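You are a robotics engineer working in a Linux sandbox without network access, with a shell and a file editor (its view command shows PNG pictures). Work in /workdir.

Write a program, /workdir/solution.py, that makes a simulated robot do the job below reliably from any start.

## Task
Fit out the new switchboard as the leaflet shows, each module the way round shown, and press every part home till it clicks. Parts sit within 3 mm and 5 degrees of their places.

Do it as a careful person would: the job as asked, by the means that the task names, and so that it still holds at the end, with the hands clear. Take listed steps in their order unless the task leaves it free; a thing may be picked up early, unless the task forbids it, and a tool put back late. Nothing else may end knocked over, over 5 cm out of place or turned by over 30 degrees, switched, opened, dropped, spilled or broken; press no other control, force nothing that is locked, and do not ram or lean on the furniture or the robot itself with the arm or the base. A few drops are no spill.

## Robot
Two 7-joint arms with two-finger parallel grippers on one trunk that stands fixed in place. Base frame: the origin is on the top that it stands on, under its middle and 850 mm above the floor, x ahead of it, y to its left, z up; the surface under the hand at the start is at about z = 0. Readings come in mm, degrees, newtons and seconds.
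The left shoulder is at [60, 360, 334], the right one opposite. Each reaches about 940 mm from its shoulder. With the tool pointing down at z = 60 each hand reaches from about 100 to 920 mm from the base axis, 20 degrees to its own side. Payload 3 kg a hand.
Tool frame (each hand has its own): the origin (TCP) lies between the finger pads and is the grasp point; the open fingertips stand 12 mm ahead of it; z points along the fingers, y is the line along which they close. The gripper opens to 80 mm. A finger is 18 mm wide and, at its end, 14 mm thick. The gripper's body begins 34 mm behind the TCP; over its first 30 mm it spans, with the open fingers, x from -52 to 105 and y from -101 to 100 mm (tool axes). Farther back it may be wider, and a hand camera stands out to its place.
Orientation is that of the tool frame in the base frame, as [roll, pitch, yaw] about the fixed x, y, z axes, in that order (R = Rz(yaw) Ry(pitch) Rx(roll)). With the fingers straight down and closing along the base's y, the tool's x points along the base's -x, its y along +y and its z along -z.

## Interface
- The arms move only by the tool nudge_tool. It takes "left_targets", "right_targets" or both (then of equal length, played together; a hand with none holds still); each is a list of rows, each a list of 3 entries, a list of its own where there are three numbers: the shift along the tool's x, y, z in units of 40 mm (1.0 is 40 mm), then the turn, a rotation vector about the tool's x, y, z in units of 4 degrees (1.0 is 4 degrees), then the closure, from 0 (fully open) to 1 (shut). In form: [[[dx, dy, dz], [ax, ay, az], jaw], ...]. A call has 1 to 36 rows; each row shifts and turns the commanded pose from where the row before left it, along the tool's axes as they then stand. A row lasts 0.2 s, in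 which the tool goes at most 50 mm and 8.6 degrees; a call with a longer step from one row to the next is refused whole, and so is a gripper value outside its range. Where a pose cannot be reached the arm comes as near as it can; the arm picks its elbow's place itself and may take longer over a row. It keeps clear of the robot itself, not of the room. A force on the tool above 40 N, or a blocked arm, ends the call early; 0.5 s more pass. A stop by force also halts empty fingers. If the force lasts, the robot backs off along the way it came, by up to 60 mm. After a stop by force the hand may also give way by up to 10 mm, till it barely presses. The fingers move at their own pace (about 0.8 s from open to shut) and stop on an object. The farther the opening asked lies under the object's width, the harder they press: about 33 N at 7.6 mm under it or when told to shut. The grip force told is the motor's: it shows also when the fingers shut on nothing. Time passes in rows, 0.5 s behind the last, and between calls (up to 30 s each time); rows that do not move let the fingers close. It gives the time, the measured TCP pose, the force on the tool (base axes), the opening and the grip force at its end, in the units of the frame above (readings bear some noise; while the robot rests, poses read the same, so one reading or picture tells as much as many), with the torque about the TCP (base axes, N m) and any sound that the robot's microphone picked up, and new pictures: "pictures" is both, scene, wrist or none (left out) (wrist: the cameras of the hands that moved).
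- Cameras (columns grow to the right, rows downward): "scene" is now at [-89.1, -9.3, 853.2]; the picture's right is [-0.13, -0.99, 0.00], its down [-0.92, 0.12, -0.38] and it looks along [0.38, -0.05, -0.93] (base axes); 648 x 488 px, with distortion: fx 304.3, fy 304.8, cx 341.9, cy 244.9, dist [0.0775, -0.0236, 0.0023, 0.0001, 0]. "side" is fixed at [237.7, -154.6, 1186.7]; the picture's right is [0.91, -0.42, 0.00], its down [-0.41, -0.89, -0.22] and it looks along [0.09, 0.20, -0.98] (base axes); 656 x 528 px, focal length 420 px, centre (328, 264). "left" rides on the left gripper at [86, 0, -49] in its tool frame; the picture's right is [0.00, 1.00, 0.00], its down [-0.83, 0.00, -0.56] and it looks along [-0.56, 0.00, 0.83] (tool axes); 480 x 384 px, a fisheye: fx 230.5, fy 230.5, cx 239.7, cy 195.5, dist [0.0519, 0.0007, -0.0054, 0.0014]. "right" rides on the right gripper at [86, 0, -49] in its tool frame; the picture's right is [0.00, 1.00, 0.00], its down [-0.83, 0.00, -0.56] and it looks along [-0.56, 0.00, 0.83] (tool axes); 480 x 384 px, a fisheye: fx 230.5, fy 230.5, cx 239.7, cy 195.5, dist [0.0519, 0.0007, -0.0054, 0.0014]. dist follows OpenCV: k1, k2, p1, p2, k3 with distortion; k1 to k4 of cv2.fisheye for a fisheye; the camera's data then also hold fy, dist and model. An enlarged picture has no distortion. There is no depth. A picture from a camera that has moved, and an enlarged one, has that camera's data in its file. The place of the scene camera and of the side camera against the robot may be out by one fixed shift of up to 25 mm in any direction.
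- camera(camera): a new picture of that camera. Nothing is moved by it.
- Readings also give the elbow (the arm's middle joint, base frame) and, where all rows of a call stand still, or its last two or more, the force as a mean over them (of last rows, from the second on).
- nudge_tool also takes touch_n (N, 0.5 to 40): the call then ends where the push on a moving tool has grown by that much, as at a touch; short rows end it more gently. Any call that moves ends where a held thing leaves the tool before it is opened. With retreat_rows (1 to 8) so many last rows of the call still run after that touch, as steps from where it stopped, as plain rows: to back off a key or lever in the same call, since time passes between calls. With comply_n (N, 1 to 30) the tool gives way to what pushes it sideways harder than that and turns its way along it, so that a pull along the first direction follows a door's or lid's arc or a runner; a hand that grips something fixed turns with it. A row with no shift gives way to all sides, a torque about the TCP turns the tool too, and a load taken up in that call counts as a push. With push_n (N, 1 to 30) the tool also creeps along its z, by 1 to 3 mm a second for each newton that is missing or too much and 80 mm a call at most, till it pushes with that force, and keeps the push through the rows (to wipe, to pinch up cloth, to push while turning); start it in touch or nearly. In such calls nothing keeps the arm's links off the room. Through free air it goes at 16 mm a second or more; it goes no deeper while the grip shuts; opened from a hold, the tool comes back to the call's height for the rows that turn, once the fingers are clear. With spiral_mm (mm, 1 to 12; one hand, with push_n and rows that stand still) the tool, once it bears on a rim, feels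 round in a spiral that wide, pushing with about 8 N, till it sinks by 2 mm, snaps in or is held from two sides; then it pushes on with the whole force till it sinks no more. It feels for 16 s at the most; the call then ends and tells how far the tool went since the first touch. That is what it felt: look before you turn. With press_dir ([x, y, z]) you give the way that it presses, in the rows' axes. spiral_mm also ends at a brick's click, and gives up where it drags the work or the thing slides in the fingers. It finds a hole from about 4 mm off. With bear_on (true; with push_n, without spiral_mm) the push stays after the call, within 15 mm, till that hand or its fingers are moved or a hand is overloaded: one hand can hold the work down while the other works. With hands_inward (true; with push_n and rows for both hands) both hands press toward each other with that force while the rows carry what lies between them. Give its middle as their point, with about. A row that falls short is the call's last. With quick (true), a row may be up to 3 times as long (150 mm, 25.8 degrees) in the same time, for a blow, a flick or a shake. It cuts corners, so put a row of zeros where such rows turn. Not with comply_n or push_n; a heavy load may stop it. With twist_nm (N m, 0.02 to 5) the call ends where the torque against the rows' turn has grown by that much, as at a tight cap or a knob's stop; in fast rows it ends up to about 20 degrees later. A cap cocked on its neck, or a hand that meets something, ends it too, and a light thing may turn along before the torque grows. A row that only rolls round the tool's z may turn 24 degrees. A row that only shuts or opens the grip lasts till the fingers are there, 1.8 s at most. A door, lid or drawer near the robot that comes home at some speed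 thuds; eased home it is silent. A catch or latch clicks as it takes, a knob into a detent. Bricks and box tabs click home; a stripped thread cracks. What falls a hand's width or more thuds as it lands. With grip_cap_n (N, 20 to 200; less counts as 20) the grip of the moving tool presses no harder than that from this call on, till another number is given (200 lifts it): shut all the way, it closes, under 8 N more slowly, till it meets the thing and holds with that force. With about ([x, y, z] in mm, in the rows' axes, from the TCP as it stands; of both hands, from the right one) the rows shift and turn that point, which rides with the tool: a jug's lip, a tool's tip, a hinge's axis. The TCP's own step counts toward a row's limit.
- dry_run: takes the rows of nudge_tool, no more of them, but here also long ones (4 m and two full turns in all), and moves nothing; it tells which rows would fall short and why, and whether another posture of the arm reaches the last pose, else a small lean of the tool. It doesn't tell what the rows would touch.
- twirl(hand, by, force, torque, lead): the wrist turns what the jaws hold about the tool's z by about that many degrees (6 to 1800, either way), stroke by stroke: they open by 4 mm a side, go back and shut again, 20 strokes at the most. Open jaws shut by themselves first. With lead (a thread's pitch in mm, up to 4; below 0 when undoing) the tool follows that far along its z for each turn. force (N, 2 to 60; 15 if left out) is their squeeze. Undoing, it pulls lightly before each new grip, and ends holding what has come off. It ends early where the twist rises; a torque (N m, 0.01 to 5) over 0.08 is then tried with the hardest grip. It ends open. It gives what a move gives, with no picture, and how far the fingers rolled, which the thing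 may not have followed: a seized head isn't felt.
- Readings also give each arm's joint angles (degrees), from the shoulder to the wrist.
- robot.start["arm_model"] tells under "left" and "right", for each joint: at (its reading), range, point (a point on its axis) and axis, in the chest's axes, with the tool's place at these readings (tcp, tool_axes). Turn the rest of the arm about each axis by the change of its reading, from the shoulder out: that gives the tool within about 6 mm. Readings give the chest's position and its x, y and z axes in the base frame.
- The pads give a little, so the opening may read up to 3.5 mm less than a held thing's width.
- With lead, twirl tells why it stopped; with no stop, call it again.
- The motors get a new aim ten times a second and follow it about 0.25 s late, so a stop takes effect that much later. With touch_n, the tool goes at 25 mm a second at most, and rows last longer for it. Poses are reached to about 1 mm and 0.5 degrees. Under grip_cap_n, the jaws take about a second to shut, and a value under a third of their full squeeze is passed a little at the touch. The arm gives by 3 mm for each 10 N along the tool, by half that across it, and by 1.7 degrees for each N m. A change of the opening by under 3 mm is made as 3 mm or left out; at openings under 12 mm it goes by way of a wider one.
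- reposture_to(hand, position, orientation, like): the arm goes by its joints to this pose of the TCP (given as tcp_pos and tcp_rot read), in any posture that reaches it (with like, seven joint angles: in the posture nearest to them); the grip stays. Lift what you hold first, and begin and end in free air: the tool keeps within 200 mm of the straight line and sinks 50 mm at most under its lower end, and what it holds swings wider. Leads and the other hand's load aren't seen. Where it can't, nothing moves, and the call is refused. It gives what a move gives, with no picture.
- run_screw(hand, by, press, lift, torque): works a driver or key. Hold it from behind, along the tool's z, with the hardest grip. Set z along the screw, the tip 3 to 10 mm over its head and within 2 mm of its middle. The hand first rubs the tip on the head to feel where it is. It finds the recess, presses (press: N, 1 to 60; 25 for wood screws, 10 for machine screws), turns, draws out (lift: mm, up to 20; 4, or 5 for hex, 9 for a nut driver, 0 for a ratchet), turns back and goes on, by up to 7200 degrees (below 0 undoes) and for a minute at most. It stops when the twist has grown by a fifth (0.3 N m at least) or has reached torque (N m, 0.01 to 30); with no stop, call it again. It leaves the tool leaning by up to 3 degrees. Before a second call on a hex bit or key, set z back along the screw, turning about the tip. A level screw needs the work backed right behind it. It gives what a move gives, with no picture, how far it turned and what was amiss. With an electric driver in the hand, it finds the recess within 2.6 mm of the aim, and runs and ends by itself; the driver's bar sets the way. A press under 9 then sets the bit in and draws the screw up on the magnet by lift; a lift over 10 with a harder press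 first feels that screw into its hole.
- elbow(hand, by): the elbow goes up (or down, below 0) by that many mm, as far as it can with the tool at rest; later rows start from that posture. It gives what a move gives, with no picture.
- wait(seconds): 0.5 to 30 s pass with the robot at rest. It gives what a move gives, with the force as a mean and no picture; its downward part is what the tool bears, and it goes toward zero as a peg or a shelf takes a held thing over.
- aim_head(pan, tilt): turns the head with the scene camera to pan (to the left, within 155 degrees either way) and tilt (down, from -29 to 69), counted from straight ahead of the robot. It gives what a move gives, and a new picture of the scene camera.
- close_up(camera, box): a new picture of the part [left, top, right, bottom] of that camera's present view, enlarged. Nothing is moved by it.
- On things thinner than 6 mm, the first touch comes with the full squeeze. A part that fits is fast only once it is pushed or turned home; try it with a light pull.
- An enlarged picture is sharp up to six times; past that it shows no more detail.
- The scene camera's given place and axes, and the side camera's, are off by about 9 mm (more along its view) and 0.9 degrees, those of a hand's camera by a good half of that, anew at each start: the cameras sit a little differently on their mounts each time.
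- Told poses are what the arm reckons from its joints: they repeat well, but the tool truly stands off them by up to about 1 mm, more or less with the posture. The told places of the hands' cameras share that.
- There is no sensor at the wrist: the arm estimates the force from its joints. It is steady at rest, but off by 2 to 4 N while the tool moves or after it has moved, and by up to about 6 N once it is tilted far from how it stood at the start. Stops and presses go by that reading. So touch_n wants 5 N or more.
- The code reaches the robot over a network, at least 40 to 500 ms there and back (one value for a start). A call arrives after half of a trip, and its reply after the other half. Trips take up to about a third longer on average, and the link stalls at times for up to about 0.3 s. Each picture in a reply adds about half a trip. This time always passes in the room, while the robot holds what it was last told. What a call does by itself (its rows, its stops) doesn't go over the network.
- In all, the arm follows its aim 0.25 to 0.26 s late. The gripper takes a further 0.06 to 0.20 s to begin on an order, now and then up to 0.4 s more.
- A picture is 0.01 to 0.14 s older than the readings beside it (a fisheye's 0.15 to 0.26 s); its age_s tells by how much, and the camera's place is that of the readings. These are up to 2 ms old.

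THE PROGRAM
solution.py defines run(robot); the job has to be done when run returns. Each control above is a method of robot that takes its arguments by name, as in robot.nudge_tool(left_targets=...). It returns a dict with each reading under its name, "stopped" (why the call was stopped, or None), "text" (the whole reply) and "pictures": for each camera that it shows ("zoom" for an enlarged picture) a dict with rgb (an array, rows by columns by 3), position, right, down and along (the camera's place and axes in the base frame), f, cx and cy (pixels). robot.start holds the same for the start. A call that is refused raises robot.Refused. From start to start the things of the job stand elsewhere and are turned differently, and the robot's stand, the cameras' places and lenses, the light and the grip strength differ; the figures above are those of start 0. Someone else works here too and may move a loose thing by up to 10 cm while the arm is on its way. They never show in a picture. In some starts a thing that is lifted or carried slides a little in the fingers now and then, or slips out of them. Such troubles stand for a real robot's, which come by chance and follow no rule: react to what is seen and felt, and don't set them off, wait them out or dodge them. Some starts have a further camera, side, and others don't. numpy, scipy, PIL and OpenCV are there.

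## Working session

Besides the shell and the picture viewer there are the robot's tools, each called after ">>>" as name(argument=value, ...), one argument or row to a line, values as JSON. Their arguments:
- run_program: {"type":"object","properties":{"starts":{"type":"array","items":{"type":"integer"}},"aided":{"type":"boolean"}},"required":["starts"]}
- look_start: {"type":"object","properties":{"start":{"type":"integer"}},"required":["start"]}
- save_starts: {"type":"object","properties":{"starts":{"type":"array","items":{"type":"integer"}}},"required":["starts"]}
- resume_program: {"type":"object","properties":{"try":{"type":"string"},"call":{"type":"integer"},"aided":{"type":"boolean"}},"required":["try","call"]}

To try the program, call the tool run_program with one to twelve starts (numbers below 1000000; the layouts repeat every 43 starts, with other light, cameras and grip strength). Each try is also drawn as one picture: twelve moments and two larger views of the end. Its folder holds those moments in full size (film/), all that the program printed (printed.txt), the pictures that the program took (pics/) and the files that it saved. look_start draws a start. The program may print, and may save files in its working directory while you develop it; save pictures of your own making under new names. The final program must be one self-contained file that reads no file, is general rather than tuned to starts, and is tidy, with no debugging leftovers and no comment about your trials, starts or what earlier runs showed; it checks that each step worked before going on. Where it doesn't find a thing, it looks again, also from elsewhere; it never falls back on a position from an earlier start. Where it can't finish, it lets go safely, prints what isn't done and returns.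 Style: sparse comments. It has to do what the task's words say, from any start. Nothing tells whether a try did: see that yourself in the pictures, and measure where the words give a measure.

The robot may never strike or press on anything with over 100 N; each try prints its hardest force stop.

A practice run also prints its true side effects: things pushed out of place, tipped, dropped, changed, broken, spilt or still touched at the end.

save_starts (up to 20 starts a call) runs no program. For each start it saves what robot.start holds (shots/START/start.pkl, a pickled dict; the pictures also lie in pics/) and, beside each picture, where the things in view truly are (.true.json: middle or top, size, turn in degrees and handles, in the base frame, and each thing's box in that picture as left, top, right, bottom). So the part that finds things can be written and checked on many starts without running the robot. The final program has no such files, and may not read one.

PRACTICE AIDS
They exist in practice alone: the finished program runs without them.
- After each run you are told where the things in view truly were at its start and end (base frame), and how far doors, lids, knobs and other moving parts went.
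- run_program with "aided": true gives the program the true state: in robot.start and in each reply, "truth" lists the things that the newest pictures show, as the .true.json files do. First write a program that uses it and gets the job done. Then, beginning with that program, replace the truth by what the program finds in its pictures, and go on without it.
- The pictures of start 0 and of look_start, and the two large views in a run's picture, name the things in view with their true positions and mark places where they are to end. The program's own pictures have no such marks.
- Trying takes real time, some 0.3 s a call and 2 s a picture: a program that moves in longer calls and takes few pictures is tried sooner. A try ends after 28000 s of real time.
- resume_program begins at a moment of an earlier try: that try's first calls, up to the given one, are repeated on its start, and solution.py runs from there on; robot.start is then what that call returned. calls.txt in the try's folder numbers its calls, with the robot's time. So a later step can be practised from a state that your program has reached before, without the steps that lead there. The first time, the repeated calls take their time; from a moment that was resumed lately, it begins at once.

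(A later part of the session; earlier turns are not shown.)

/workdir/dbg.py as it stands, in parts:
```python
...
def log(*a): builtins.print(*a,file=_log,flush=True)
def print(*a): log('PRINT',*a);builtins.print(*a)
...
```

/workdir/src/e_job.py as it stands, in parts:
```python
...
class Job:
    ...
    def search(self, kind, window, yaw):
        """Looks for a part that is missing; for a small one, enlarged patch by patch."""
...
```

>>> run_program(
  starts=[150,151,152,153,154,155,156,157,84,85],
)

```text
start 150: the program ran to its end; ended at 1070 s after 667 calls; force stops 0; side effects: none; picture: runs/069_start150/film.png
truly, at the start (base frame, mm): switchboard case middle [279.0, -99.0, 18.0], turned 101.0 degrees; black rocker middle [240.0, 328.0, 23.0], turned -89.0 degrees; black rocker middle [238.0, 408.0, 23.0], turned -89.0 degrees; blue bell push middle [243.0, 208.0, 23.0], turned -89.0 degrees; blank module middle [241.0, 288.0, 21.0], turned -89.0 degrees; fan regulator middle [329.0, 307.0, 25.0], turned -88.0 degrees; white outlet module middle [317.0, 229.0, 21.0], turned -89.0 degrees; black rocker middle [242.0, 248.0, 23.0], turned -89.0 degrees; red lamp rocker middle [239.0, 368.0, 23.0], turned -89.0 degrees; grey outlet module middle [313.0, 389.0, 21.0], turned -89.0 degrees; black fan knob middle [381.0, 311.0, 12.0], turned -89.0 degrees; green safety cap middle [379.0, 391.0, 17.0], turned -89.0 degrees; cover plate middle [285.0, -393.0, 20.0], turned -91.0 degrees; orange safety cap middle [383.0, 231.0, 17.0], turned -89.0 degrees; right socket switch middle [638.0, 294.0, 211.0], turned to -7.0 degrees (shut -7.0, open 7.0); left socket switch middle [638.0, 318.0, 209.0], turned to -7.0 degrees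 (shut -7.0, open 7.0)
truly, at the end (base frame, mm): switchboard case middle [280.0, -102.0, 18.0], turned 100.0 degrees; black rocker middle [313.0, -107.0, 31.0], turned 100.0 degrees; black rocker middle [254.0, -141.0, 31.0], turned 100.0 degrees; blue bell push middle [250.0, -119.0, 31.0], turned 100.0 degrees; blank module middle [247.0, -96.0, 29.0], turned 100.0 degrees; fan regulator middle [240.0, -63.0, 33.0], turned 100.0 degrees; white outlet module middle [319.0, -140.0, 29.0], turned 100.0 degrees; black rocker middle [258.0, -163.0, 31.0], turned 100.0 degrees; red lamp rocker middle [309.0, -85.0, 31.0], turned 101.0 degrees; grey outlet module middle [303.0, -52.0, 29.0], turned 101.0 degrees; black fan knob middle [240.0, -63.0, 53.0], turned 101.0 degrees; green safety cap middle [319.0, -140.0, 50.0], turned 100.0 degrees; cover plate middle [280.0, -102.0, 40.0], turned 100.0 degrees; orange safety cap middle [303.0, -52.0, 50.0], turned 100.0 degrees; ceiling light switch middle [638.0, 374.0, 265.0], turned to 7.0 degrees (shut -7.0, open 7.0); kettle lid middle [426.0, -792.0, 185.0], turned to -0.0 degrees (shut 0.0, open 80.0)
truly, parts that move: right socket switch turns from -7 (shut) to 7 (open) degrees: -7 at the start, -7 to -7 on the way, -7 at the end; left socket switch turns from -7 (shut) to 7 (open) degrees: -7 at the start, -7 to -7 on the way, -7 at the end; sink light switch turns from -7 (shut) to 7 (open) degrees: -7 at the start, -7 to -7 on the way, -7 at the end; ceiling light switch turns from -7 (shut) to 7 (open) degrees: 7 at the start, 7 to 7 on the way, 7 at the end; kettle lid turns from 0 (shut) to 80 (open) degrees: -0 at the start, -0 to -0 on the way, -0 at the end
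Every part has clicked home.

start 151: the program ran to its end; ended at 1097 s after 641 calls; force stops 1, the hardest at 47 N; side effects: none; picture: runs/069_start151/film.png
truly, at the start (base frame, mm): switchboard case middle [270.0, 21.0, 18.0], turned -47.0 degrees; black rocker middle [239.0, 335.0, 23.0], turned -90.0 degrees; black rocker middle [239.0, 415.0, 23.0], turned -90.0 degrees; blue bell push middle [239.0, 215.0, 23.0], turned -90.0 degrees; blank module middle [239.0, 295.0, 21.0], turned -90.0 degrees; fan regulator middle [313.0, 315.0, 25.0], turned -90.0 degrees; white outlet module middle [305.0, 230.0, 21.0], turned -5.0 degrees; black rocker middle [239.0, 255.0, 23.0], turned -90.0 degrees; red lamp rocker middle [239.0, 375.0, 23.0], turned -90.0 degrees; grey outlet module middle [305.0, 401.0, 21.0], turned 16.0 degrees; black fan knob middle [379.0, 315.0, 12.0], turned -90.0 degrees; green safety cap middle [379.0, 395.0, 17.0], turned -90.0 degrees; cover plate middle [292.0, -380.0, 20.0], turned -103.0 degrees; orange safety cap middle [379.0, 235.0, 17.0], turned -90.0 degrees; sink light switch middle [638.0, 350.0, 268.0], turned to -7.0 degrees (shut -7.0, open 7.0); ceiling light switch middle [638.0, 374.0, 265.0], turned to 7.0 degrees (shut -7.0, open 7.0)
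truly, at the end (base frame, mm): switchboard case middle [273.0, 20.0, 18.0], turned -47.0 degrees; black rocker middle [242.0, 6.0, 31.0], turned -47.0 degrees; black rocker middle [273.0, 67.0, 31.0], turned -47.0 degrees; blue bell push middle [289.0, 50.0, 31.0], turned -47.0 degrees; blank module middle [304.0, 34.0, 29.0], turned -46.0 degrees; fan regulator middle [327.0, 9.0, 33.0], turned -47.0 degrees; white outlet module middle [219.0, 31.0, 29.0], turned -47.0 degrees; black rocker middle [258.0, 83.0, 31.0], turned -46.0 degrees; red lamp rocker middle [257.0, -10.0, 31.0], turned -47.0 degrees; grey outlet module middle [280.0, -34.0, 29.0], turned -47.0 degrees; black fan knob middle [327.0, 9.0, 53.0], turned -47.0 degrees; green safety cap middle [219.0, 31.0, 50.0], turned -46.0 degrees; cover plate middle [273.0, 20.0, 40.0], turned -47.0 degrees; orange safety cap middle [280.0, -34.0, 50.0], turned -47.0 degrees; kettle lid middle [467.0, -709.0, 185.0], turned to -0.0 degrees (shut 0.0, open 80.0); ceiling light switch middle [638.0, 374.0, 265.0], turned to 7.0 degrees (shut -7.0, open 7.0)
truly, parts that move: sink light switch turns from -7 (shut) to 7 (open) degrees: -7 at the start, -7 to -7 on the way, -7 at the end; ceiling light switch turns from -7 (shut) to 7 (open) degrees: 7 at the start, 7 to 7 on the way, 7 at the end; right socket switch turns from -7 (shut) to 7 (open) degrees: -7 at the start, -7 to -7 on the way, -7 at the end; left socket switch turns from -7 (shut) to 7 (open) degrees: -7 at the start, -7 to -7 on the way, -7 at the end; kettle lid turns from 0 (shut) to 80 (open) degrees: -0 at the start, -0 to -0 on the way, -0 at the end
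Every part has clicked home.

start 152: the program ran to its end; ended at 1377 s after 697 calls; force stops 0; side effects: none; picture: runs/069_start152/film.png
truly, at the start (base frame, mm): switchboard case middle [263.0, -100.0, 18.0], turned -149.0 degrees; black rocker middle [235.0, 285.0, 23.0], turned -90.0 degrees; black rocker middle [235.0, 365.0, 23.0], turned -90.0 degrees; blue bell push middle [235.0, 165.0, 23.0], turned -90.0 degrees; blank module middle [235.0, 245.0, 21.0], turned -90.0 degrees; fan regulator middle [309.0, 265.0, 25.0], turned -90.0 degrees; white outlet module middle [309.0, 185.0, 21.0], turned -90.0 degrees; black rocker middle [235.0, 205.0, 23.0], turned -90.0 degrees; red lamp rocker middle [235.0, 325.0, 23.0], turned -90.0 degrees; grey outlet module middle [309.0, 345.0, 21.0], turned -90.0 degrees; black fan knob middle [375.0, 265.0, 12.0], turned -90.0 degrees; green safety cap middle [375.0, 345.0, 17.0], turned -90.0 degrees; cover plate middle [304.0, -400.0, 20.0], turned -96.0 degrees; orange safety cap middle [375.0, 185.0, 17.0], turned -90.0 degrees; sink light switch middle [638.0, 300.0, 268.0], turned to -7.0 degrees (shut -7.0, open 7.0); right socket switch middle [638.0, 244.0, 211.0], turned to -7.0 degrees (shut -7.0, open 7.0)
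truly, at the end (base frame, mm): switchboard case middle [267.0, -107.0, 18.0], turned -149.0 degrees; black rocker middle [260.0, -75.0, 31.0], turned -149.0 degrees; black rocker middle [313.0, -118.0, 31.0], turned -149.0 degrees; blue bell push middle [293.0, -130.0, 31.0], turned -149.0 degrees; blank module middle [274.0, -141.0, 29.0], turned -149.0 degrees; fan regulator middle [245.0, -158.0, 33.0], turned -149.0 degrees; white outlet module middle [289.0, -57.0, 29.0], turned -149.0 degrees; black rocker middle [332.0, -106.0, 31.0], turned -149.0 degrees; red lamp rocker middle [241.0, -86.0, 31.0], turned -149.0 degrees; grey outlet module middle [212.0, -103.0, 29.0], turned -149.0 degrees; black fan knob middle [245.0, -158.0, 53.0], turned -149.0 degrees; green safety cap middle [289.0, -57.0, 50.0], turned -149.0 degrees; cover plate middle [267.0, -107.0, 40.0], turned -149.0 degrees; orange safety cap middle [212.0, -103.0, 50.0], turned -149.0 degrees; ceiling light switch middle [638.0, 324.0, 265.0], turned to 7.0 degrees (shut -7.0, open 7.0); sink light switch middle [638.0, 300.0, 268.0], turned to -7.0 degrees (shut -7.0, open 7.0)
truly, parts that move: sink light switch turns from -7 (shut) to 7 (open) degrees: -7 at the start, -7 to -7 on the way, -7 at the end; right socket switch turns from -7 (shut) to 7 (open) degrees: -7 at the start, -7 to -7 on the way, -7 at the end; left socket switch turns from -7 (shut) to 7 (open) degrees: -7 at the start, -7 to -7 on the way, -7 at the end; kettle lid turns from 0 (shut) to 80 (open) degrees: -0 at the start, -0 to -0 on the way, -0 at the end; ceiling light switch turns from -7 (shut) to 7 (open) degrees: 7 at the start, 7 to 7 on the way, 7 at the end
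Every part has clicked home.

start 153: the program ran to its end; ended at 1229 s after 651 calls; force stops 0; side effects: none; picture: runs/069_start153/film.png
truly, at the start (base frame, mm): switchboard case middle [259.0, -47.0, 18.0], turned -23.0 degrees; black rocker middle [239.0, 335.0, 23.0], turned -90.0 degrees; black rocker middle [239.0, 415.0, 23.0], turned -90.0 degrees; blue bell push middle [239.0, 215.0, 23.0], turned -90.0 degrees; blank module middle [239.0, 295.0, 21.0], turned -90.0 degrees; fan regulator middle [308.0, 331.0, 25.0], turned 159.0 degrees; white outlet module middle [315.0, 210.0, 21.0], turned 170.0 degrees; black rocker middle [239.0, 255.0, 23.0], turned -90.0 degrees; red lamp rocker middle [239.0, 375.0, 23.0], turned -90.0 degrees; grey outlet module middle [313.0, 395.0, 21.0], turned -90.0 degrees; black fan knob middle [379.0, 315.0, 12.0], turned -90.0 degrees; green safety cap middle [379.0, 395.0, 17.0], turned -90.0 degrees; cover plate middle [280.0, -403.0, 20.0], turned -101.0 degrees; orange safety cap middle [379.0, 235.0, 17.0], turned -90.0 degrees; ceiling light switch middle [638.0, 374.0, 265.0], turned to 7.0 degrees (shut -7.0, open 7.0); sink light switch middle [638.0, 350.0, 268.0], turned to -7.0 degrees (shut -7.0, open 7.0)
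truly, at the end (base frame, mm): switchboard case middle [260.0, -46.0, 18.0], turned -23.0 degrees; black rocker middle [237.0, -71.0, 31.0], turned -23.0 degrees; black rocker middle [241.0, -4.0, 31.0], turned -23.0 degrees; blue bell push middle [262.0, -13.0, 31.0], turned -23.0 degrees; blank module middle [283.0, -21.0, 29.0], turned -23.0 degrees; fan regulator middle [314.0, -34.0, 33.0], turned -22.0 degrees; white outlet module middle [206.0, -58.0, 29.0], turned -23.0 degrees; black rocker middle [220.0, 5.0, 31.0], turned -23.0 degrees; red lamp rocker middle [258.0, -80.0, 31.0], turned -23.0 degrees; grey outlet module middle [289.0, -93.0, 29.0], turned -23.0 degrees; black fan knob middle [314.0, -34.0, 53.0], turned -23.0 degrees; green safety cap middle [206.0, -58.0, 50.0], turned -22.0 degrees; cover plate middle [260.0, -46.0, 40.0], turned -23.0 degrees; orange safety cap middle [289.0, -93.0, 50.0], turned -23.0 degrees; ceiling light switch middle [638.0, 374.0, 265.0], turned to 7.0 degrees (shut -7.0, open 7.0); sink light switch middle [638.0, 350.0, 268.0], turned to -7.0 degrees (shut -7.0, open 7.0)
truly, parts that move: ceiling light switch turns from -7 (shut) to 7 (open) degrees: 7 at the start, 7 to 7 on the way, 7 at the end; sink light switch turns from -7 (shut) to 7 (open) degrees: -7 at the start, -7 to -7 on the way, -7 at the end; right socket switch turns from -7 (shut) to 7 (open) degrees: -7 at the start, -7 to -7 on the way, -7 at the end; left socket switch turns from -7 (shut) to 7 (open) degrees: -7 at the start, -7 to -7 on the way, -7 at the end
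Every part has clicked home.

start 154: the program ran to its end; ended at 1295 s after 685 calls; force stops 0; side effects: none; picture: runs/069_start154/film.png
truly, at the start (base frame, mm): switchboard case middle [254.0, -49.0, 18.0], turned -51.0 degrees; black rocker middle [239.0, 335.0, 23.0], turned -90.0 degrees; black rocker middle [239.0, 415.0, 23.0], turned -90.0 degrees; blue bell push middle [239.0, 215.0, 23.0], turned -90.0 degrees; blank module middle [239.0, 295.0, 21.0], turned -90.0 degrees; fan regulator middle [313.0, 315.0, 25.0], turned -90.0 degrees; white outlet module middle [311.0, 254.0, 21.0], turned -90.0 degrees; black rocker middle [239.0, 255.0, 23.0], turned -90.0 degrees; red lamp rocker middle [239.0, 375.0, 23.0], turned -90.0 degrees; grey outlet module middle [313.0, 395.0, 21.0], turned -90.0 degrees; black fan knob middle [379.0, 315.0, 12.0], turned -90.0 degrees; green safety cap middle [379.0, 395.0, 17.0], turned -90.0 degrees; cover plate middle [300.0, -372.0, 20.0], turned -89.0 degrees; orange safety cap middle [379.0, 235.0, 17.0], turned -90.0 degrees; sink light switch middle [638.0, 350.0, 268.0], turned to -7.0 degrees (shut -7.0, open 7.0); ceiling light switch middle [638.0, 374.0, 265.0], turned to 7.0 degrees (shut -7.0, open 7.0)
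truly, at the end (base frame, mm): switchboard case middle [256.0, -51.0, 18.0], turned -51.0 degrees; black rocker middle [224.0, -62.0, 31.0], turned -51.0 degrees; black rocker middle [260.0, -5.0, 31.0], turned -51.0 degrees; blue bell push middle [274.0, -22.0, 31.0], turned -51.0 degrees; blank module middle [288.0, -39.0, 29.0], turned -51.0 degrees; fan regulator middle [310.0, -65.0, 33.0], turned -51.0 degrees; white outlet module middle [203.0, -36.0, 29.0], turned -51.0 degrees; black rocker middle [246.0, 13.0, 31.0], turned -51.0 degrees; red lamp rocker middle [239.0, -80.0, 31.0], turned -51.0 degrees; grey outlet module middle [260.0, -106.0, 29.0], turned -50.0 degrees; black fan knob middle [310.0, -65.0, 53.0], turned -50.0 degrees; green safety cap middle [203.0, -36.0, 50.0], turned -51.0 degrees; cover plate middle [256.0, -51.0, 40.0], turned -51.0 degrees; orange safety cap middle [260.0, -106.0, 50.0], turned -51.0 degrees; kettle lid middle [415.0, -753.0, 185.0], turned to -0.0 degrees (shut 0.0, open 80.0); ceiling light switch middle [638.0, 374.0, 265.0], turned to 7.0 degrees (shut -7.0, open 7.0)
truly, parts that move: sink light switch turns from -7 (shut) to 7 (open) degrees: -7 at the start, -7 to -7 on the way, -7 at the end; ceiling light switch turns from -7 (shut) to 7 (open) degrees: 7 at the start, 7 to 7 on the way, 7 at the end; right socket switch turns from -7 (shut) to 7 (open) degrees: -7 at the start, -7 to -7 on the way, -7 at the end; left socket switch turns from -7 (shut) to 7 (open) degrees: -7 at the start, -7 to -7 on the way, -7 at the end; kettle lid turns from 0 (shut) to 80 (open) degrees: -0 at the start, -0 to -0 on the way, -0 at the end
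install: the fingers met something beside the fan regulator
Every part has clicked home.

start 155: the program ran to its end; ended at 1111 s after 649 calls; force stops 1, the hardest at 49 N; side effects: none; picture: runs/069_start155/film.png
truly, at the start (base frame, mm): switchboard case middle [272.0, 12.0, 18.0], turned 149.0 degrees; black rocker middle [243.0, 376.0, 23.0], turned -90.0 degrees; black rocker middle [243.0, 456.0, 23.0], turned -90.0 degrees; blue bell push middle [243.0, 256.0, 23.0], turned -90.0 degrees; blank module middle [243.0, 336.0, 21.0], turned -90.0 degrees; fan regulator middle [317.0, 356.0, 25.0], turned -90.0 degrees; white outlet module middle [317.0, 276.0, 21.0], turned -90.0 degrees; black rocker middle [243.0, 296.0, 23.0], turned -90.0 degrees; red lamp rocker middle [243.0, 416.0, 23.0], turned -90.0 degrees; grey outlet module middle [317.0, 436.0, 21.0], turned -90.0 degrees; black fan knob middle [383.0, 356.0, 12.0], turned -90.0 degrees; green safety cap middle [383.0, 436.0, 17.0], turned -90.0 degrees; cover plate middle [264.0, -316.0, 20.0], turned -71.0 degrees; orange safety cap middle [383.0, 276.0, 17.0], turned -90.0 degrees; ceiling light switch middle [638.0, 424.0, 265.0], turned to 7.0 degrees (shut -7.0, open 7.0); sink light switch middle [638.0, 400.0, 268.0], turned to -7.0 degrees (shut -7.0, open 7.0)
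truly, at the end (base frame, mm): switchboard case middle [273.0, 10.0, 18.0], turned 148.0 degrees; black rocker middle [285.0, -35.0, 31.0], turned 148.0 degrees; black rocker middle [304.0, -47.0, 31.0], turned 148.0 degrees; blue bell push middle [266.0, -23.0, 31.0], turned 147.0 degrees; blank module middle [246.0, -11.0, 29.0], turned 148.0 degrees; fan regulator middle [218.0, 7.0, 33.0], turned 148.0 degrees; white outlet module middle [328.0, 14.0, 29.0], turned 148.0 degrees; black rocker middle [299.0, 31.0, 31.0], turned 148.0 degrees; red lamp rocker middle [280.0, 43.0, 31.0], turned 148.0 degrees; grey outlet module middle [252.0, 61.0, 29.0], turned 148.0 degrees; black fan knob middle [218.0, 7.0, 53.0], turned 148.0 degrees; green safety cap middle [328.0, 14.0, 50.0], turned 148.0 degrees; cover plate middle [273.0, 10.0, 40.0], turned 148.0 degrees; orange safety cap middle [252.0, 61.0, 50.0], turned 148.0 degrees; ceiling light switch middle [638.0, 424.0, 265.0], turned to 7.0 degrees (shut -7.0, open 7.0); kettle lid middle [468.0, -685.0, 185.0], turned to -0.0 degrees (shut 0.0, open 80.0)
truly, parts that move: ceiling light switch turns from -7 (shut) to 7 (open) degrees: 7 at the start, 7 to 7 on the way, 7 at the end; sink light switch turns from -7 (shut) to 7 (open) degrees: -7 at the start, -7 to -7 on the way, -7 at the end; right socket switch turns from -7 (shut) to 7 (open) degrees: -7 at the start, -7 to -7 on the way, -7 at the end; kettle lid turns from 0 (shut) to 80 (open) degrees: -0 at the start, -0 to -0 on the way, -0 at the end
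Every part has clicked home.

start 156: the program ran to its end; ended at 1108 s after 680 calls; force stops 0; side effects: none; picture: runs/069_start156/film.png
truly, at the start (base frame, mm): switchboard case middle [289.0, -142.0, 18.0], turned 54.0 degrees; black rocker middle [239.0, 235.0, 23.0], turned -90.0 degrees; black rocker middle [239.0, 315.0, 23.0], turned -90.0 degrees; blue bell push middle [239.0, 115.0, 23.0], turned -90.0 degrees; blank module middle [239.0, 195.0, 21.0], turned -90.0 degrees; fan regulator middle [330.0, 219.0, 25.0], turned -94.0 degrees; white outlet module middle [313.0, 135.0, 21.0], turned -90.0 degrees; black rocker middle [239.0, 155.0, 23.0], turned -90.0 degrees; red lamp rocker middle [239.0, 275.0, 23.0], turned -90.0 degrees; grey outlet module middle [313.0, 295.0, 21.0], turned -90.0 degrees; black fan knob middle [379.0, 215.0, 12.0], turned -90.0 degrees; green safety cap middle [379.0, 295.0, 17.0], turned -90.0 degrees; cover plate middle [301.0, -500.0, 20.0], turned -85.0 degrees; orange safety cap middle [379.0, 135.0, 17.0], turned -90.0 degrees; right socket switch middle [638.0, 194.0, 211.0], turned to -7.0 degrees (shut -7.0, open 7.0); left socket switch middle [638.0, 218.0, 209.0], turned to -7.0 degrees (shut -7.0, open 7.0)
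truly, at the end (base frame, mm): switchboard case middle [290.0, -145.0, 18.0], turned 52.0 degrees; black rocker middle [244.0, -152.0, 31.0], turned 52.0 degrees; black rocker middle [308.0, -173.0, 31.0], turned 52.0 degrees; blue bell push middle [258.0, -134.0, 31.0], turned 52.0 degrees; blank module middle [272.0, -116.0, 29.0], turned 52.0 degrees; fan regulator middle [292.0, -90.0, 33.0], turned 52.0 degrees; white outlet module middle [287.0, -200.0, 29.0], turned 52.0 degrees; black rocker middle [230.0, -170.0, 31.0], turned 52.0 degrees; red lamp rocker middle [322.0, -156.0, 31.0], turned 52.0 degrees; grey outlet module middle [343.0, -129.0, 29.0], turned 52.0 degrees; black fan knob middle [292.0, -90.0, 53.0], turned 67.0 degrees; green safety cap middle [287.0, -200.0, 50.0], turned 51.0 degrees; cover plate middle [290.0, -145.0, 40.0], turned 52.0 degrees; orange safety cap middle [343.0, -129.0, 50.0], turned 51.0 degrees; kettle lid middle [415.0, -799.0, 185.0], turned to -0.0 degrees (shut 0.0, open 80.0); ceiling light switch middle [638.0, 274.0, 265.0], turned to 7.0 degrees (shut -7.0, open 7.0)
truly, parts that move: right socket switch turns from -7 (shut) to 7 (open) degrees: -7 at the start, -7 to -7 on the way, -7 at the end; left socket switch turns from -7 (shut) to 7 (open) degrees: -7 at the start, -7 to -7 on the way, -7 at the end; ceiling light switch turns from -7 (shut) to 7 (open) degrees: 7 at the start, 7 to 7 on the way, 7 at the end; sink light switch turns from -7 (shut) to 7 (open) degrees: -7 at the start, -7 to -7 on the way, -7 at the end; kettle lid turns from 0 (shut) to 80 (open) degrees: -0 at the start, -0 to -0 on the way, -0 at the end
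Every part has clicked home.

start 157: the program ran to its end; ended at 1220 s after 659 calls; force stops 0; side effects: none; picture: runs/069_start157/film.png
truly, at the start (base frame, mm): switchboard case middle [252.0, -22.0, 18.0], turned -16.0 degrees; black rocker middle [239.0, 285.0, 23.0], turned -90.0 degrees; black rocker middle [239.0, 365.0, 23.0], turned -90.0 degrees; blue bell push middle [239.0, 165.0, 23.0], turned -90.0 degrees; blank module middle [239.0, 245.0, 21.0], turned -90.0 degrees; fan regulator middle [313.0, 265.0, 25.0], turned -90.0 degrees; white outlet module middle [313.0, 185.0, 21.0], turned -90.0 degrees; black rocker middle [239.0, 205.0, 23.0], turned -90.0 degrees; red lamp rocker middle [239.0, 325.0, 23.0], turned -90.0 degrees; grey outlet module middle [301.0, 356.0, 21.0], turned 89.0 degrees; black fan knob middle [379.0, 265.0, 12.0], turned -90.0 degrees; green safety cap middle [379.0, 345.0, 17.0], turned -90.0 degrees; cover plate middle [273.0, -420.0, 20.0], turned -81.0 degrees; orange safety cap middle [379.0, 185.0, 17.0], turned -90.0 degrees; sink light switch middle [638.0, 300.0, 268.0], turned to -7.0 degrees (shut -7.0, open 7.0); ceiling light switch middle [638.0, 324.0, 265.0], turned to 7.0 degrees (shut -7.0, open 7.0)
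truly, at the end (base frame, mm): switchboard case middle [254.0, -22.0, 18.0], turned -16.0 degrees; black rocker middle [235.0, -50.0, 31.0], turned -16.0 degrees; black rocker middle [230.0, 18.0, 31.0], turned -16.0 degrees; blue bell push middle [252.0, 11.0, 31.0], turned -16.0 degrees; blank module middle [274.0, 6.0, 29.0], turned -16.0 degrees; fan regulator middle [306.0, -4.0, 33.0], turned -16.0 degrees; white outlet module middle [202.0, -41.0, 29.0], turned -16.0 degrees; black rocker middle [209.0, 23.0, 31.0], turned -16.0 degrees; red lamp rocker middle [256.0, -57.0, 31.0], turned -16.0 degrees; grey outlet module middle [289.0, -65.0, 29.0], turned -15.0 degrees; black fan knob middle [306.0, -4.0, 53.0], turned -15.0 degrees; green safety cap middle [202.0, -41.0, 50.0], turned -17.0 degrees; cover plate middle [254.0, -22.0, 40.0], turned -16.0 degrees; orange safety cap middle [289.0, -65.0, 50.0], turned -15.0 degrees; kettle lid middle [461.0, -751.0, 185.0], turned to -0.0 degrees (shut 0.0, open 80.0); ceiling light switch middle [638.0, 324.0, 265.0], turned to 7.0 degrees (shut -7.0, open 7.0)
truly, parts that move: sink light switch turns from -7 (shut) to 7 (open) degrees: -7 at the start, -7 to -7 on the way, -7 at the end; ceiling light switch turns from -7 (shut) to 7 (open) degrees: 7 at the start, 7 to 7 on the way, 7 at the end; right socket switch turns from -7 (shut) to 7 (open) degrees: -7 at the start, -7 to -7 on the way, -7 at the end; left socket switch turns from -7 (shut) to 7 (open) degrees: -7 at the start, -7 to -7 on the way, -7 at the end; kettle lid turns from 0 (shut) to 80 (open) degrees: -0 at the start, -0 to -0 on the way, -0 at the end
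Every part has clicked home.

start 84: the program ran to its end; ended at 1216 s after 664 calls; force stops 1, the hardest at 41 N; side effects: none; picture: runs/069_start84/film.png
truly, at the start (base frame, mm): switchboard case middle [269.0, -17.0, 18.0], turned 156.0 degrees; black rocker middle [239.0, 291.0, 23.0], turned -91.0 degrees; black rocker middle [241.0, 371.0, 23.0], turned -91.0 degrees; blue bell push middle [236.0, 171.0, 23.0], turned -91.0 degrees; blank module middle [238.0, 251.0, 21.0], turned -91.0 degrees; fan regulator middle [319.0, 283.0, 25.0], turned -59.0 degrees; white outlet module middle [311.0, 190.0, 21.0], turned -91.0 degrees; black rocker middle [237.0, 211.0, 23.0], turned -91.0 degrees; red lamp rocker middle [240.0, 331.0, 23.0], turned -91.0 degrees; grey outlet module middle [314.0, 350.0, 21.0], turned -91.0 degrees; black fan knob middle [379.0, 268.0, 12.0], turned -91.0 degrees; green safety cap middle [380.0, 348.0, 17.0], turned -91.0 degrees; cover plate middle [284.0, -433.0, 20.0], turned -81.0 degrees; orange safety cap middle [377.0, 188.0, 17.0], turned -91.0 degrees; sink light switch middle [638.0, 300.0, 268.0], turned to -7.0 degrees (shut -7.0, open 7.0); ceiling light switch middle [638.0, 324.0, 265.0], turned to 7.0 degrees (shut -7.0, open 7.0)
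truly, at the end (base frame, mm): switchboard case middle [271.0, -22.0, 18.0], turned 156.0 degrees; black rocker middle [294.0, 2.0, 31.0], turned 156.0 degrees; black rocker middle [289.0, -66.0, 31.0], turned 156.0 degrees; blue bell push middle [268.0, -56.0, 31.0], turned 155.0 degrees; blank module middle [248.0, -47.0, 29.0], turned 156.0 degrees; fan regulator middle [217.0, -33.0, 33.0], turned 156.0 degrees; white outlet module middle [325.0, -11.0, 29.0], turned 156.0 degrees; black rocker middle [309.0, -75.0, 31.0], turned 155.0 degrees; red lamp rocker middle [274.0, 11.0, 31.0], turned 156.0 degrees; grey outlet module middle [243.0, 25.0, 29.0], turned 156.0 degrees; black fan knob middle [217.0, -33.0, 53.0], turned 156.0 degrees; green safety cap middle [325.0, -11.0, 50.0], turned 156.0 degrees; cover plate middle [271.0, -22.0, 40.0], turned 156.0 degrees; orange safety cap middle [243.0, 25.0, 50.0], turned 157.0 degrees; kettle lid middle [419.0, -798.0, 185.0], turned to -0.0 degrees (shut 0.0, open 80.0); ceiling light switch middle [638.0, 324.0, 265.0], turned to 7.0 degrees (shut -7.0, open 7.0)
truly, parts that move: sink light switch turns from -7 (shut) to 7 (open) degrees: -7 at the start, -7 to -7 on the way, -7 at the end; ceiling light switch turns from -7 (shut) to 7 (open) degrees: 7 at the start, 7 to 7 on the way, 7 at the end; right socket switch turns from -7 (shut) to 7 (open) degrees: -7 at the start, -7 to -7 on the way, -7 at the end; left socket switch turns from -7 (shut) to 7 (open) degrees: -7 at the start, -7 to -7 on the way, -7 at the end; kettle lid turns from 0 (shut) to 80 (open) degrees: -0 at the start, -0 to -0 on the way, -0 at the end
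Every part has clicked home.

start 85: the program ran to its end; ended at 1466 s after 784 calls; force stops 1, the hardest at 60 N; side effects: none; picture: runs/069_start85/film.png
truly, at the start (base frame, mm): switchboard case middle [241.0, 67.0, 18.0], turned -178.0 degrees; black rocker middle [232.0, 367.0, 23.0], turned -83.0 degrees; black rocker middle [222.0, 446.0, 23.0], turned -83.0 degrees; blue bell push middle [246.0, 248.0, 23.0], turned -83.0 degrees; blank module middle [237.0, 327.0, 21.0], turned -83.0 degrees; fan regulator middle [308.0, 356.0, 25.0], turned -83.0 degrees; white outlet module middle [317.0, 277.0, 21.0], turned -83.0 degrees; black rocker middle [242.0, 287.0, 23.0], turned -83.0 degrees; red lamp rocker middle [227.0, 407.0, 23.0], turned -83.0 degrees; grey outlet module middle [298.0, 435.0, 21.0], turned -83.0 degrees; black fan knob middle [373.0, 364.0, 12.0], turned -83.0 degrees; green safety cap middle [363.0, 444.0, 17.0], turned -83.0 degrees; cover plate middle [264.0, -293.0, 20.0], turned -87.0 degrees; orange safety cap middle [383.0, 285.0, 17.0], turned -83.0 degrees; switchboard leaflet middle [544.0, 16.0, 133.0], turned -91.0 degrees; ceiling light switch middle [638.0, 424.0, 265.0], turned to 7.0 degrees (shut -7.0, open 7.0)
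truly, at the end (base frame, mm): switchboard case middle [242.0, 65.0, 18.0], turned -178.0 degrees; black rocker middle [276.0, 34.0, 31.0], turned -179.0 degrees; black rocker middle [299.0, 34.0, 31.0], turned -178.0 degrees; blue bell push middle [254.0, 33.0, 31.0], turned -178.0 degrees; blank module middle [231.0, 32.0, 29.0], turned -178.0 degrees; fan regulator middle [198.0, 32.0, 33.0], turned -178.0 degrees; white outlet module middle [285.0, 99.0, 29.0], turned -178.0 degrees; black rocker middle [252.0, 97.0, 31.0], turned -178.0 degrees; red lamp rocker middle [229.0, 96.0, 31.0], turned -178.0 degrees; grey outlet module middle [195.0, 96.0, 29.0], turned -178.0 degrees; black fan knob middle [198.0, 32.0, 53.0], turned -154.0 degrees; green safety cap middle [285.0, 99.0, 50.0], turned -178.0 degrees; cover plate middle [242.0, 65.0, 40.0], turned -178.0 degrees; orange safety cap middle [195.0, 96.0, 50.0], turned -178.0 degrees; kettle lid middle [423.0, -666.0, 185.0], turned to -0.0 degrees (shut 0.0, open 80.0); ceiling light switch middle [638.0, 424.0, 265.0], turned to 7.0 degrees (shut -7.0, open 7.0)
truly, parts that move: ceiling light switch turns from -7 (shut) to 7 (open) degrees: 7 at the start, 7 to 7 on the way, 7 at the end; sink light switch turns from -7 (shut) to 7 (open) degrees: -7 at the start, -7 to -7 on the way, -7 at the end; kettle lid turns from 0 (shut) to 80 (open) degrees: -0 at the start, -0 to -0 on the way, -0 at the end; right socket switch turns from -7 (shut) to 7 (open) degrees: -7 at the start, -7 to -7 on the way, -7 at the end
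install: the left arm finds no way to [241. 288.  73.]
install: the left arm finds no way to [241. 287.  72.]
install: the arm cannot press the red lamp rocker in this posture
Every part has clicked home.
```

```bash
cd /workdir; cat > sn2.py <<'E'
import glob,re,sys,numpy as np,collections
H=collections.defaultdict(list)
for f in sorted(glob.glob(f'runs/{sys.argv[1]}_start*/log.txt')):
    kind=None;F=[]
    for l in open(f):
        m=re.search(r'===== (.*) t ',l)
        if m: kind=m.group(1)
        m=re.search(r'FORCE.*limit at (\d+) N',l)
        if m: F.append(int(m.group(1)))
        if l.startswith('  press'):
            w=l.split()[1:];t=[tuple(map(float,x.strip('*').split('/'))) for x in w if '/' in x];H[kind].append(t[-1][0])
            st=[i for i,x in enumerate(x for x in w if '/' in x) if x[0]=='*']
            if F or len(st)!=1 or t[st[0]][0]>.75 or 'RUB' in l: print(f[14:-8],kind,F,*w[-12:])
            F=[]
for k in H: print(k,np.percentile(H[k],[0,50,90,100]).round(1))
E
python3 sn2.py 069
```

```text
150 black rocker [] 7.2/4 7.1/9 7.0/12 6.9/14 3.8/11 3.1/13 *1.0/12 1.0/15 0.0/17 -0.1/20 -0.1/25 CLICK
150 blank module [] 8.0/2 8.0/6 7.9/11 6.9/12 6.8/16 4.3/12 1.1/9 *0.8/12 -0.3/14 -0.3/17 -0.4/22 CLICK
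150 black rocker [] 8.0/9 7.7/11 7.5/13 6.4/13 2.7/10 2.4/14 *1.0/11 0.5/16 0.4/18 -0.1/21 -0.1/24 CLICK
150 red lamp rocker [] 7.3/6 7.2/11 6.9/13 6.4/16 2.7/10 2.2/12 *0.9/14 -0.2/14 -0.4/18 -0.4/21 -0.4/24 CLICK
151 black rocker [] 8.1/2 8.1/6 7.9/11 7.1/14 6.1/12 4.1/14 2.3/12 *1.0/15 -0.1/14 -0.1/17 -0.1/23 CLICK
151 green cap [47] 1.2/2 1.1/5 0.9/14 *0.1/-0 0.0/5 0.0/15 -0.1/20 -0.1/29 CLICK
154 black rocker [] 8.0/8 7.9/10 6.2/12 6.2/14 6.1/20 3.1/14 *1.0/13 0.9/18 0.8/20 -0.0/21 -0.0/23 CLICK
154 black rocker [] 7.8/5 7.3/10 6.8/12 4.1/9 2.3/8 *1.1/8 -0.1/11 -0.1/14 -0.1/20 -0.1/20 -0.2/23 CLICK
154 red lamp rocker [] 7.3/5 7.2/10 6.7/13 6.4/15 2.6/10 1.4/12 *1.3/14 -0.1/15 -0.1/19 -0.1/21 -0.1/24 CLICK
155 grey outlet [49] 0.7/9 0.8/3 *-0.1/5 -0.1/10 -0.1/20 -0.1/24 CLICK
156 black rocker [] 8.1/8 8.1/10 7.1/12 7.0/14 5.9/16 2.2/10 *0.9/13 0.8/15 0.8/18 -0.3/21 -0.3/24 CLICK
156 black rocker [] 7.5/9 7.5/11 6.8/12 6.7/15 4.0/14 *1.0/11 -0.0/13 -0.0/16 -0.5/16 -0.5/20 -0.5/24 CLICK
156 cover plate [] RUB 6.1/14 RUB 5.7/0 4.2/2 2.9/2 1.7/2 *0.6/10 0.6/13 0.5/20 0.4/23 CLICK
157 blue bell push [] 7.4/7 7.3/12 7.0/14 4.9/13 3.2/12 1.8/13 *0.8/15 0.7/17 -0.6/16 -0.6/22 -0.7/25 CLICK
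84 red lamp rocker [41] 6.4/14 6.3/18 3.3/12 2.6/15 *0.5/13 0.5/18 0.1/0 -0.5/4 -0.5/11 -0.6/15 -0.6/22 CLICK
85 blank module [] 9.0/-0 8.0/3 7.9/9 7.3/13 6.7/15 3.8/10 3.4/12 *0.8/8 -0.2/10 -0.2/16 -0.3/26 CLICK
85 fan regulator [60] 1.1/7 1.0/15 *-0.0/0 -0.0/4 -0.0/14 -0.0/18 -0.1/27 CLICK
85 red lamp rocker [] 10.0/5 10.0/5 10.0/5 10.0/5 10.0/4 10.0/4 NO CLICK
85 knob [] *1.4/0 0.5/-0 0.3/7 0.3/10 0.2/19 0.2/23 CLICK
black rocker [-0.7 -0.3 -0.1  0.1]
blue bell push [-0.7 -0.3 -0.2 -0.1]
blank module [-0.6 -0.3 -0.2  0. ]
fan regulator [-0.5 -0.2 -0.1  0. ]
white outlet [-0.3 -0.2  0.   0.2]
red lamp rocker [-0.7 -0.4 -0.1 10. ]
grey outlet [-0.5 -0.   0.1  0.2]
cover plate [0.1 0.4 0.4 0.5]
knob [-0.2 -0.   0.1  0.2]
green cap [-0.3  0.   0.2  0.3]
orange cap [0.  0.  0.3 0.4]
```

```bash
cd /workdir && python3 final.py && wc -l solution.py && grep -n "open(\|truth\|imwrite\|dbg\|pickle" solution.py | head -20; grep -n "#" solution.py | head -60
```

```text
undefined set()
unused set()
unused attrs set()
1575 lines; longest 120 ; over 125: 0
1574 solution.py
15:# ---------------------------------------------------------------- poses
78:# ---------------------------------------------------------------- the parts, each in its own frame
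272:# How a fallen part may lie or lean: its yaw and tilt, and the height on its axis and the width at which it is gripped.
303:# ---------------------------------------------------------------- vision
598:# ---------------------------------------------------------------- arms
609:GIVE = 0.35     # mm for each newton on the tool
719:        # Folded with the wrist turned this way, the arm drifts toward its own shoulder.
971:# ---------------------------------------------------------------- the job
973:# The leaflet's steps; places are in the case's frame, whose y points to the yellow arrow.
989:    grips: list         # each the tool's yaw, its place along x, the width between the fingers, and its rank
990:    height: float       # of the TCP in the grip
991:    entry: float = 0    # how far over its seat it begins to go in
992:    let_go: float = 0   # how far over its seat it may be let go
993:    floor: float = 0    # the level that the fingertips must not pass while they hold it
994:    spot: np.ndarray = None     # where the fingertips press
995:    spread: float = 0   # their opening for that
1016:    # The cover's middle bar ends lower than the modules, so one edge of the tilted fingers presses it.
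1086:    # ---- finding things
1198:    # ---- taking a part
1368:    # ---- putting it in
1373:        # The slots repeat, so a case that has been moved may still seem to fit a little way off.
1486:                # The cover lies on the modules' heads; slid about, it drops over them.
```

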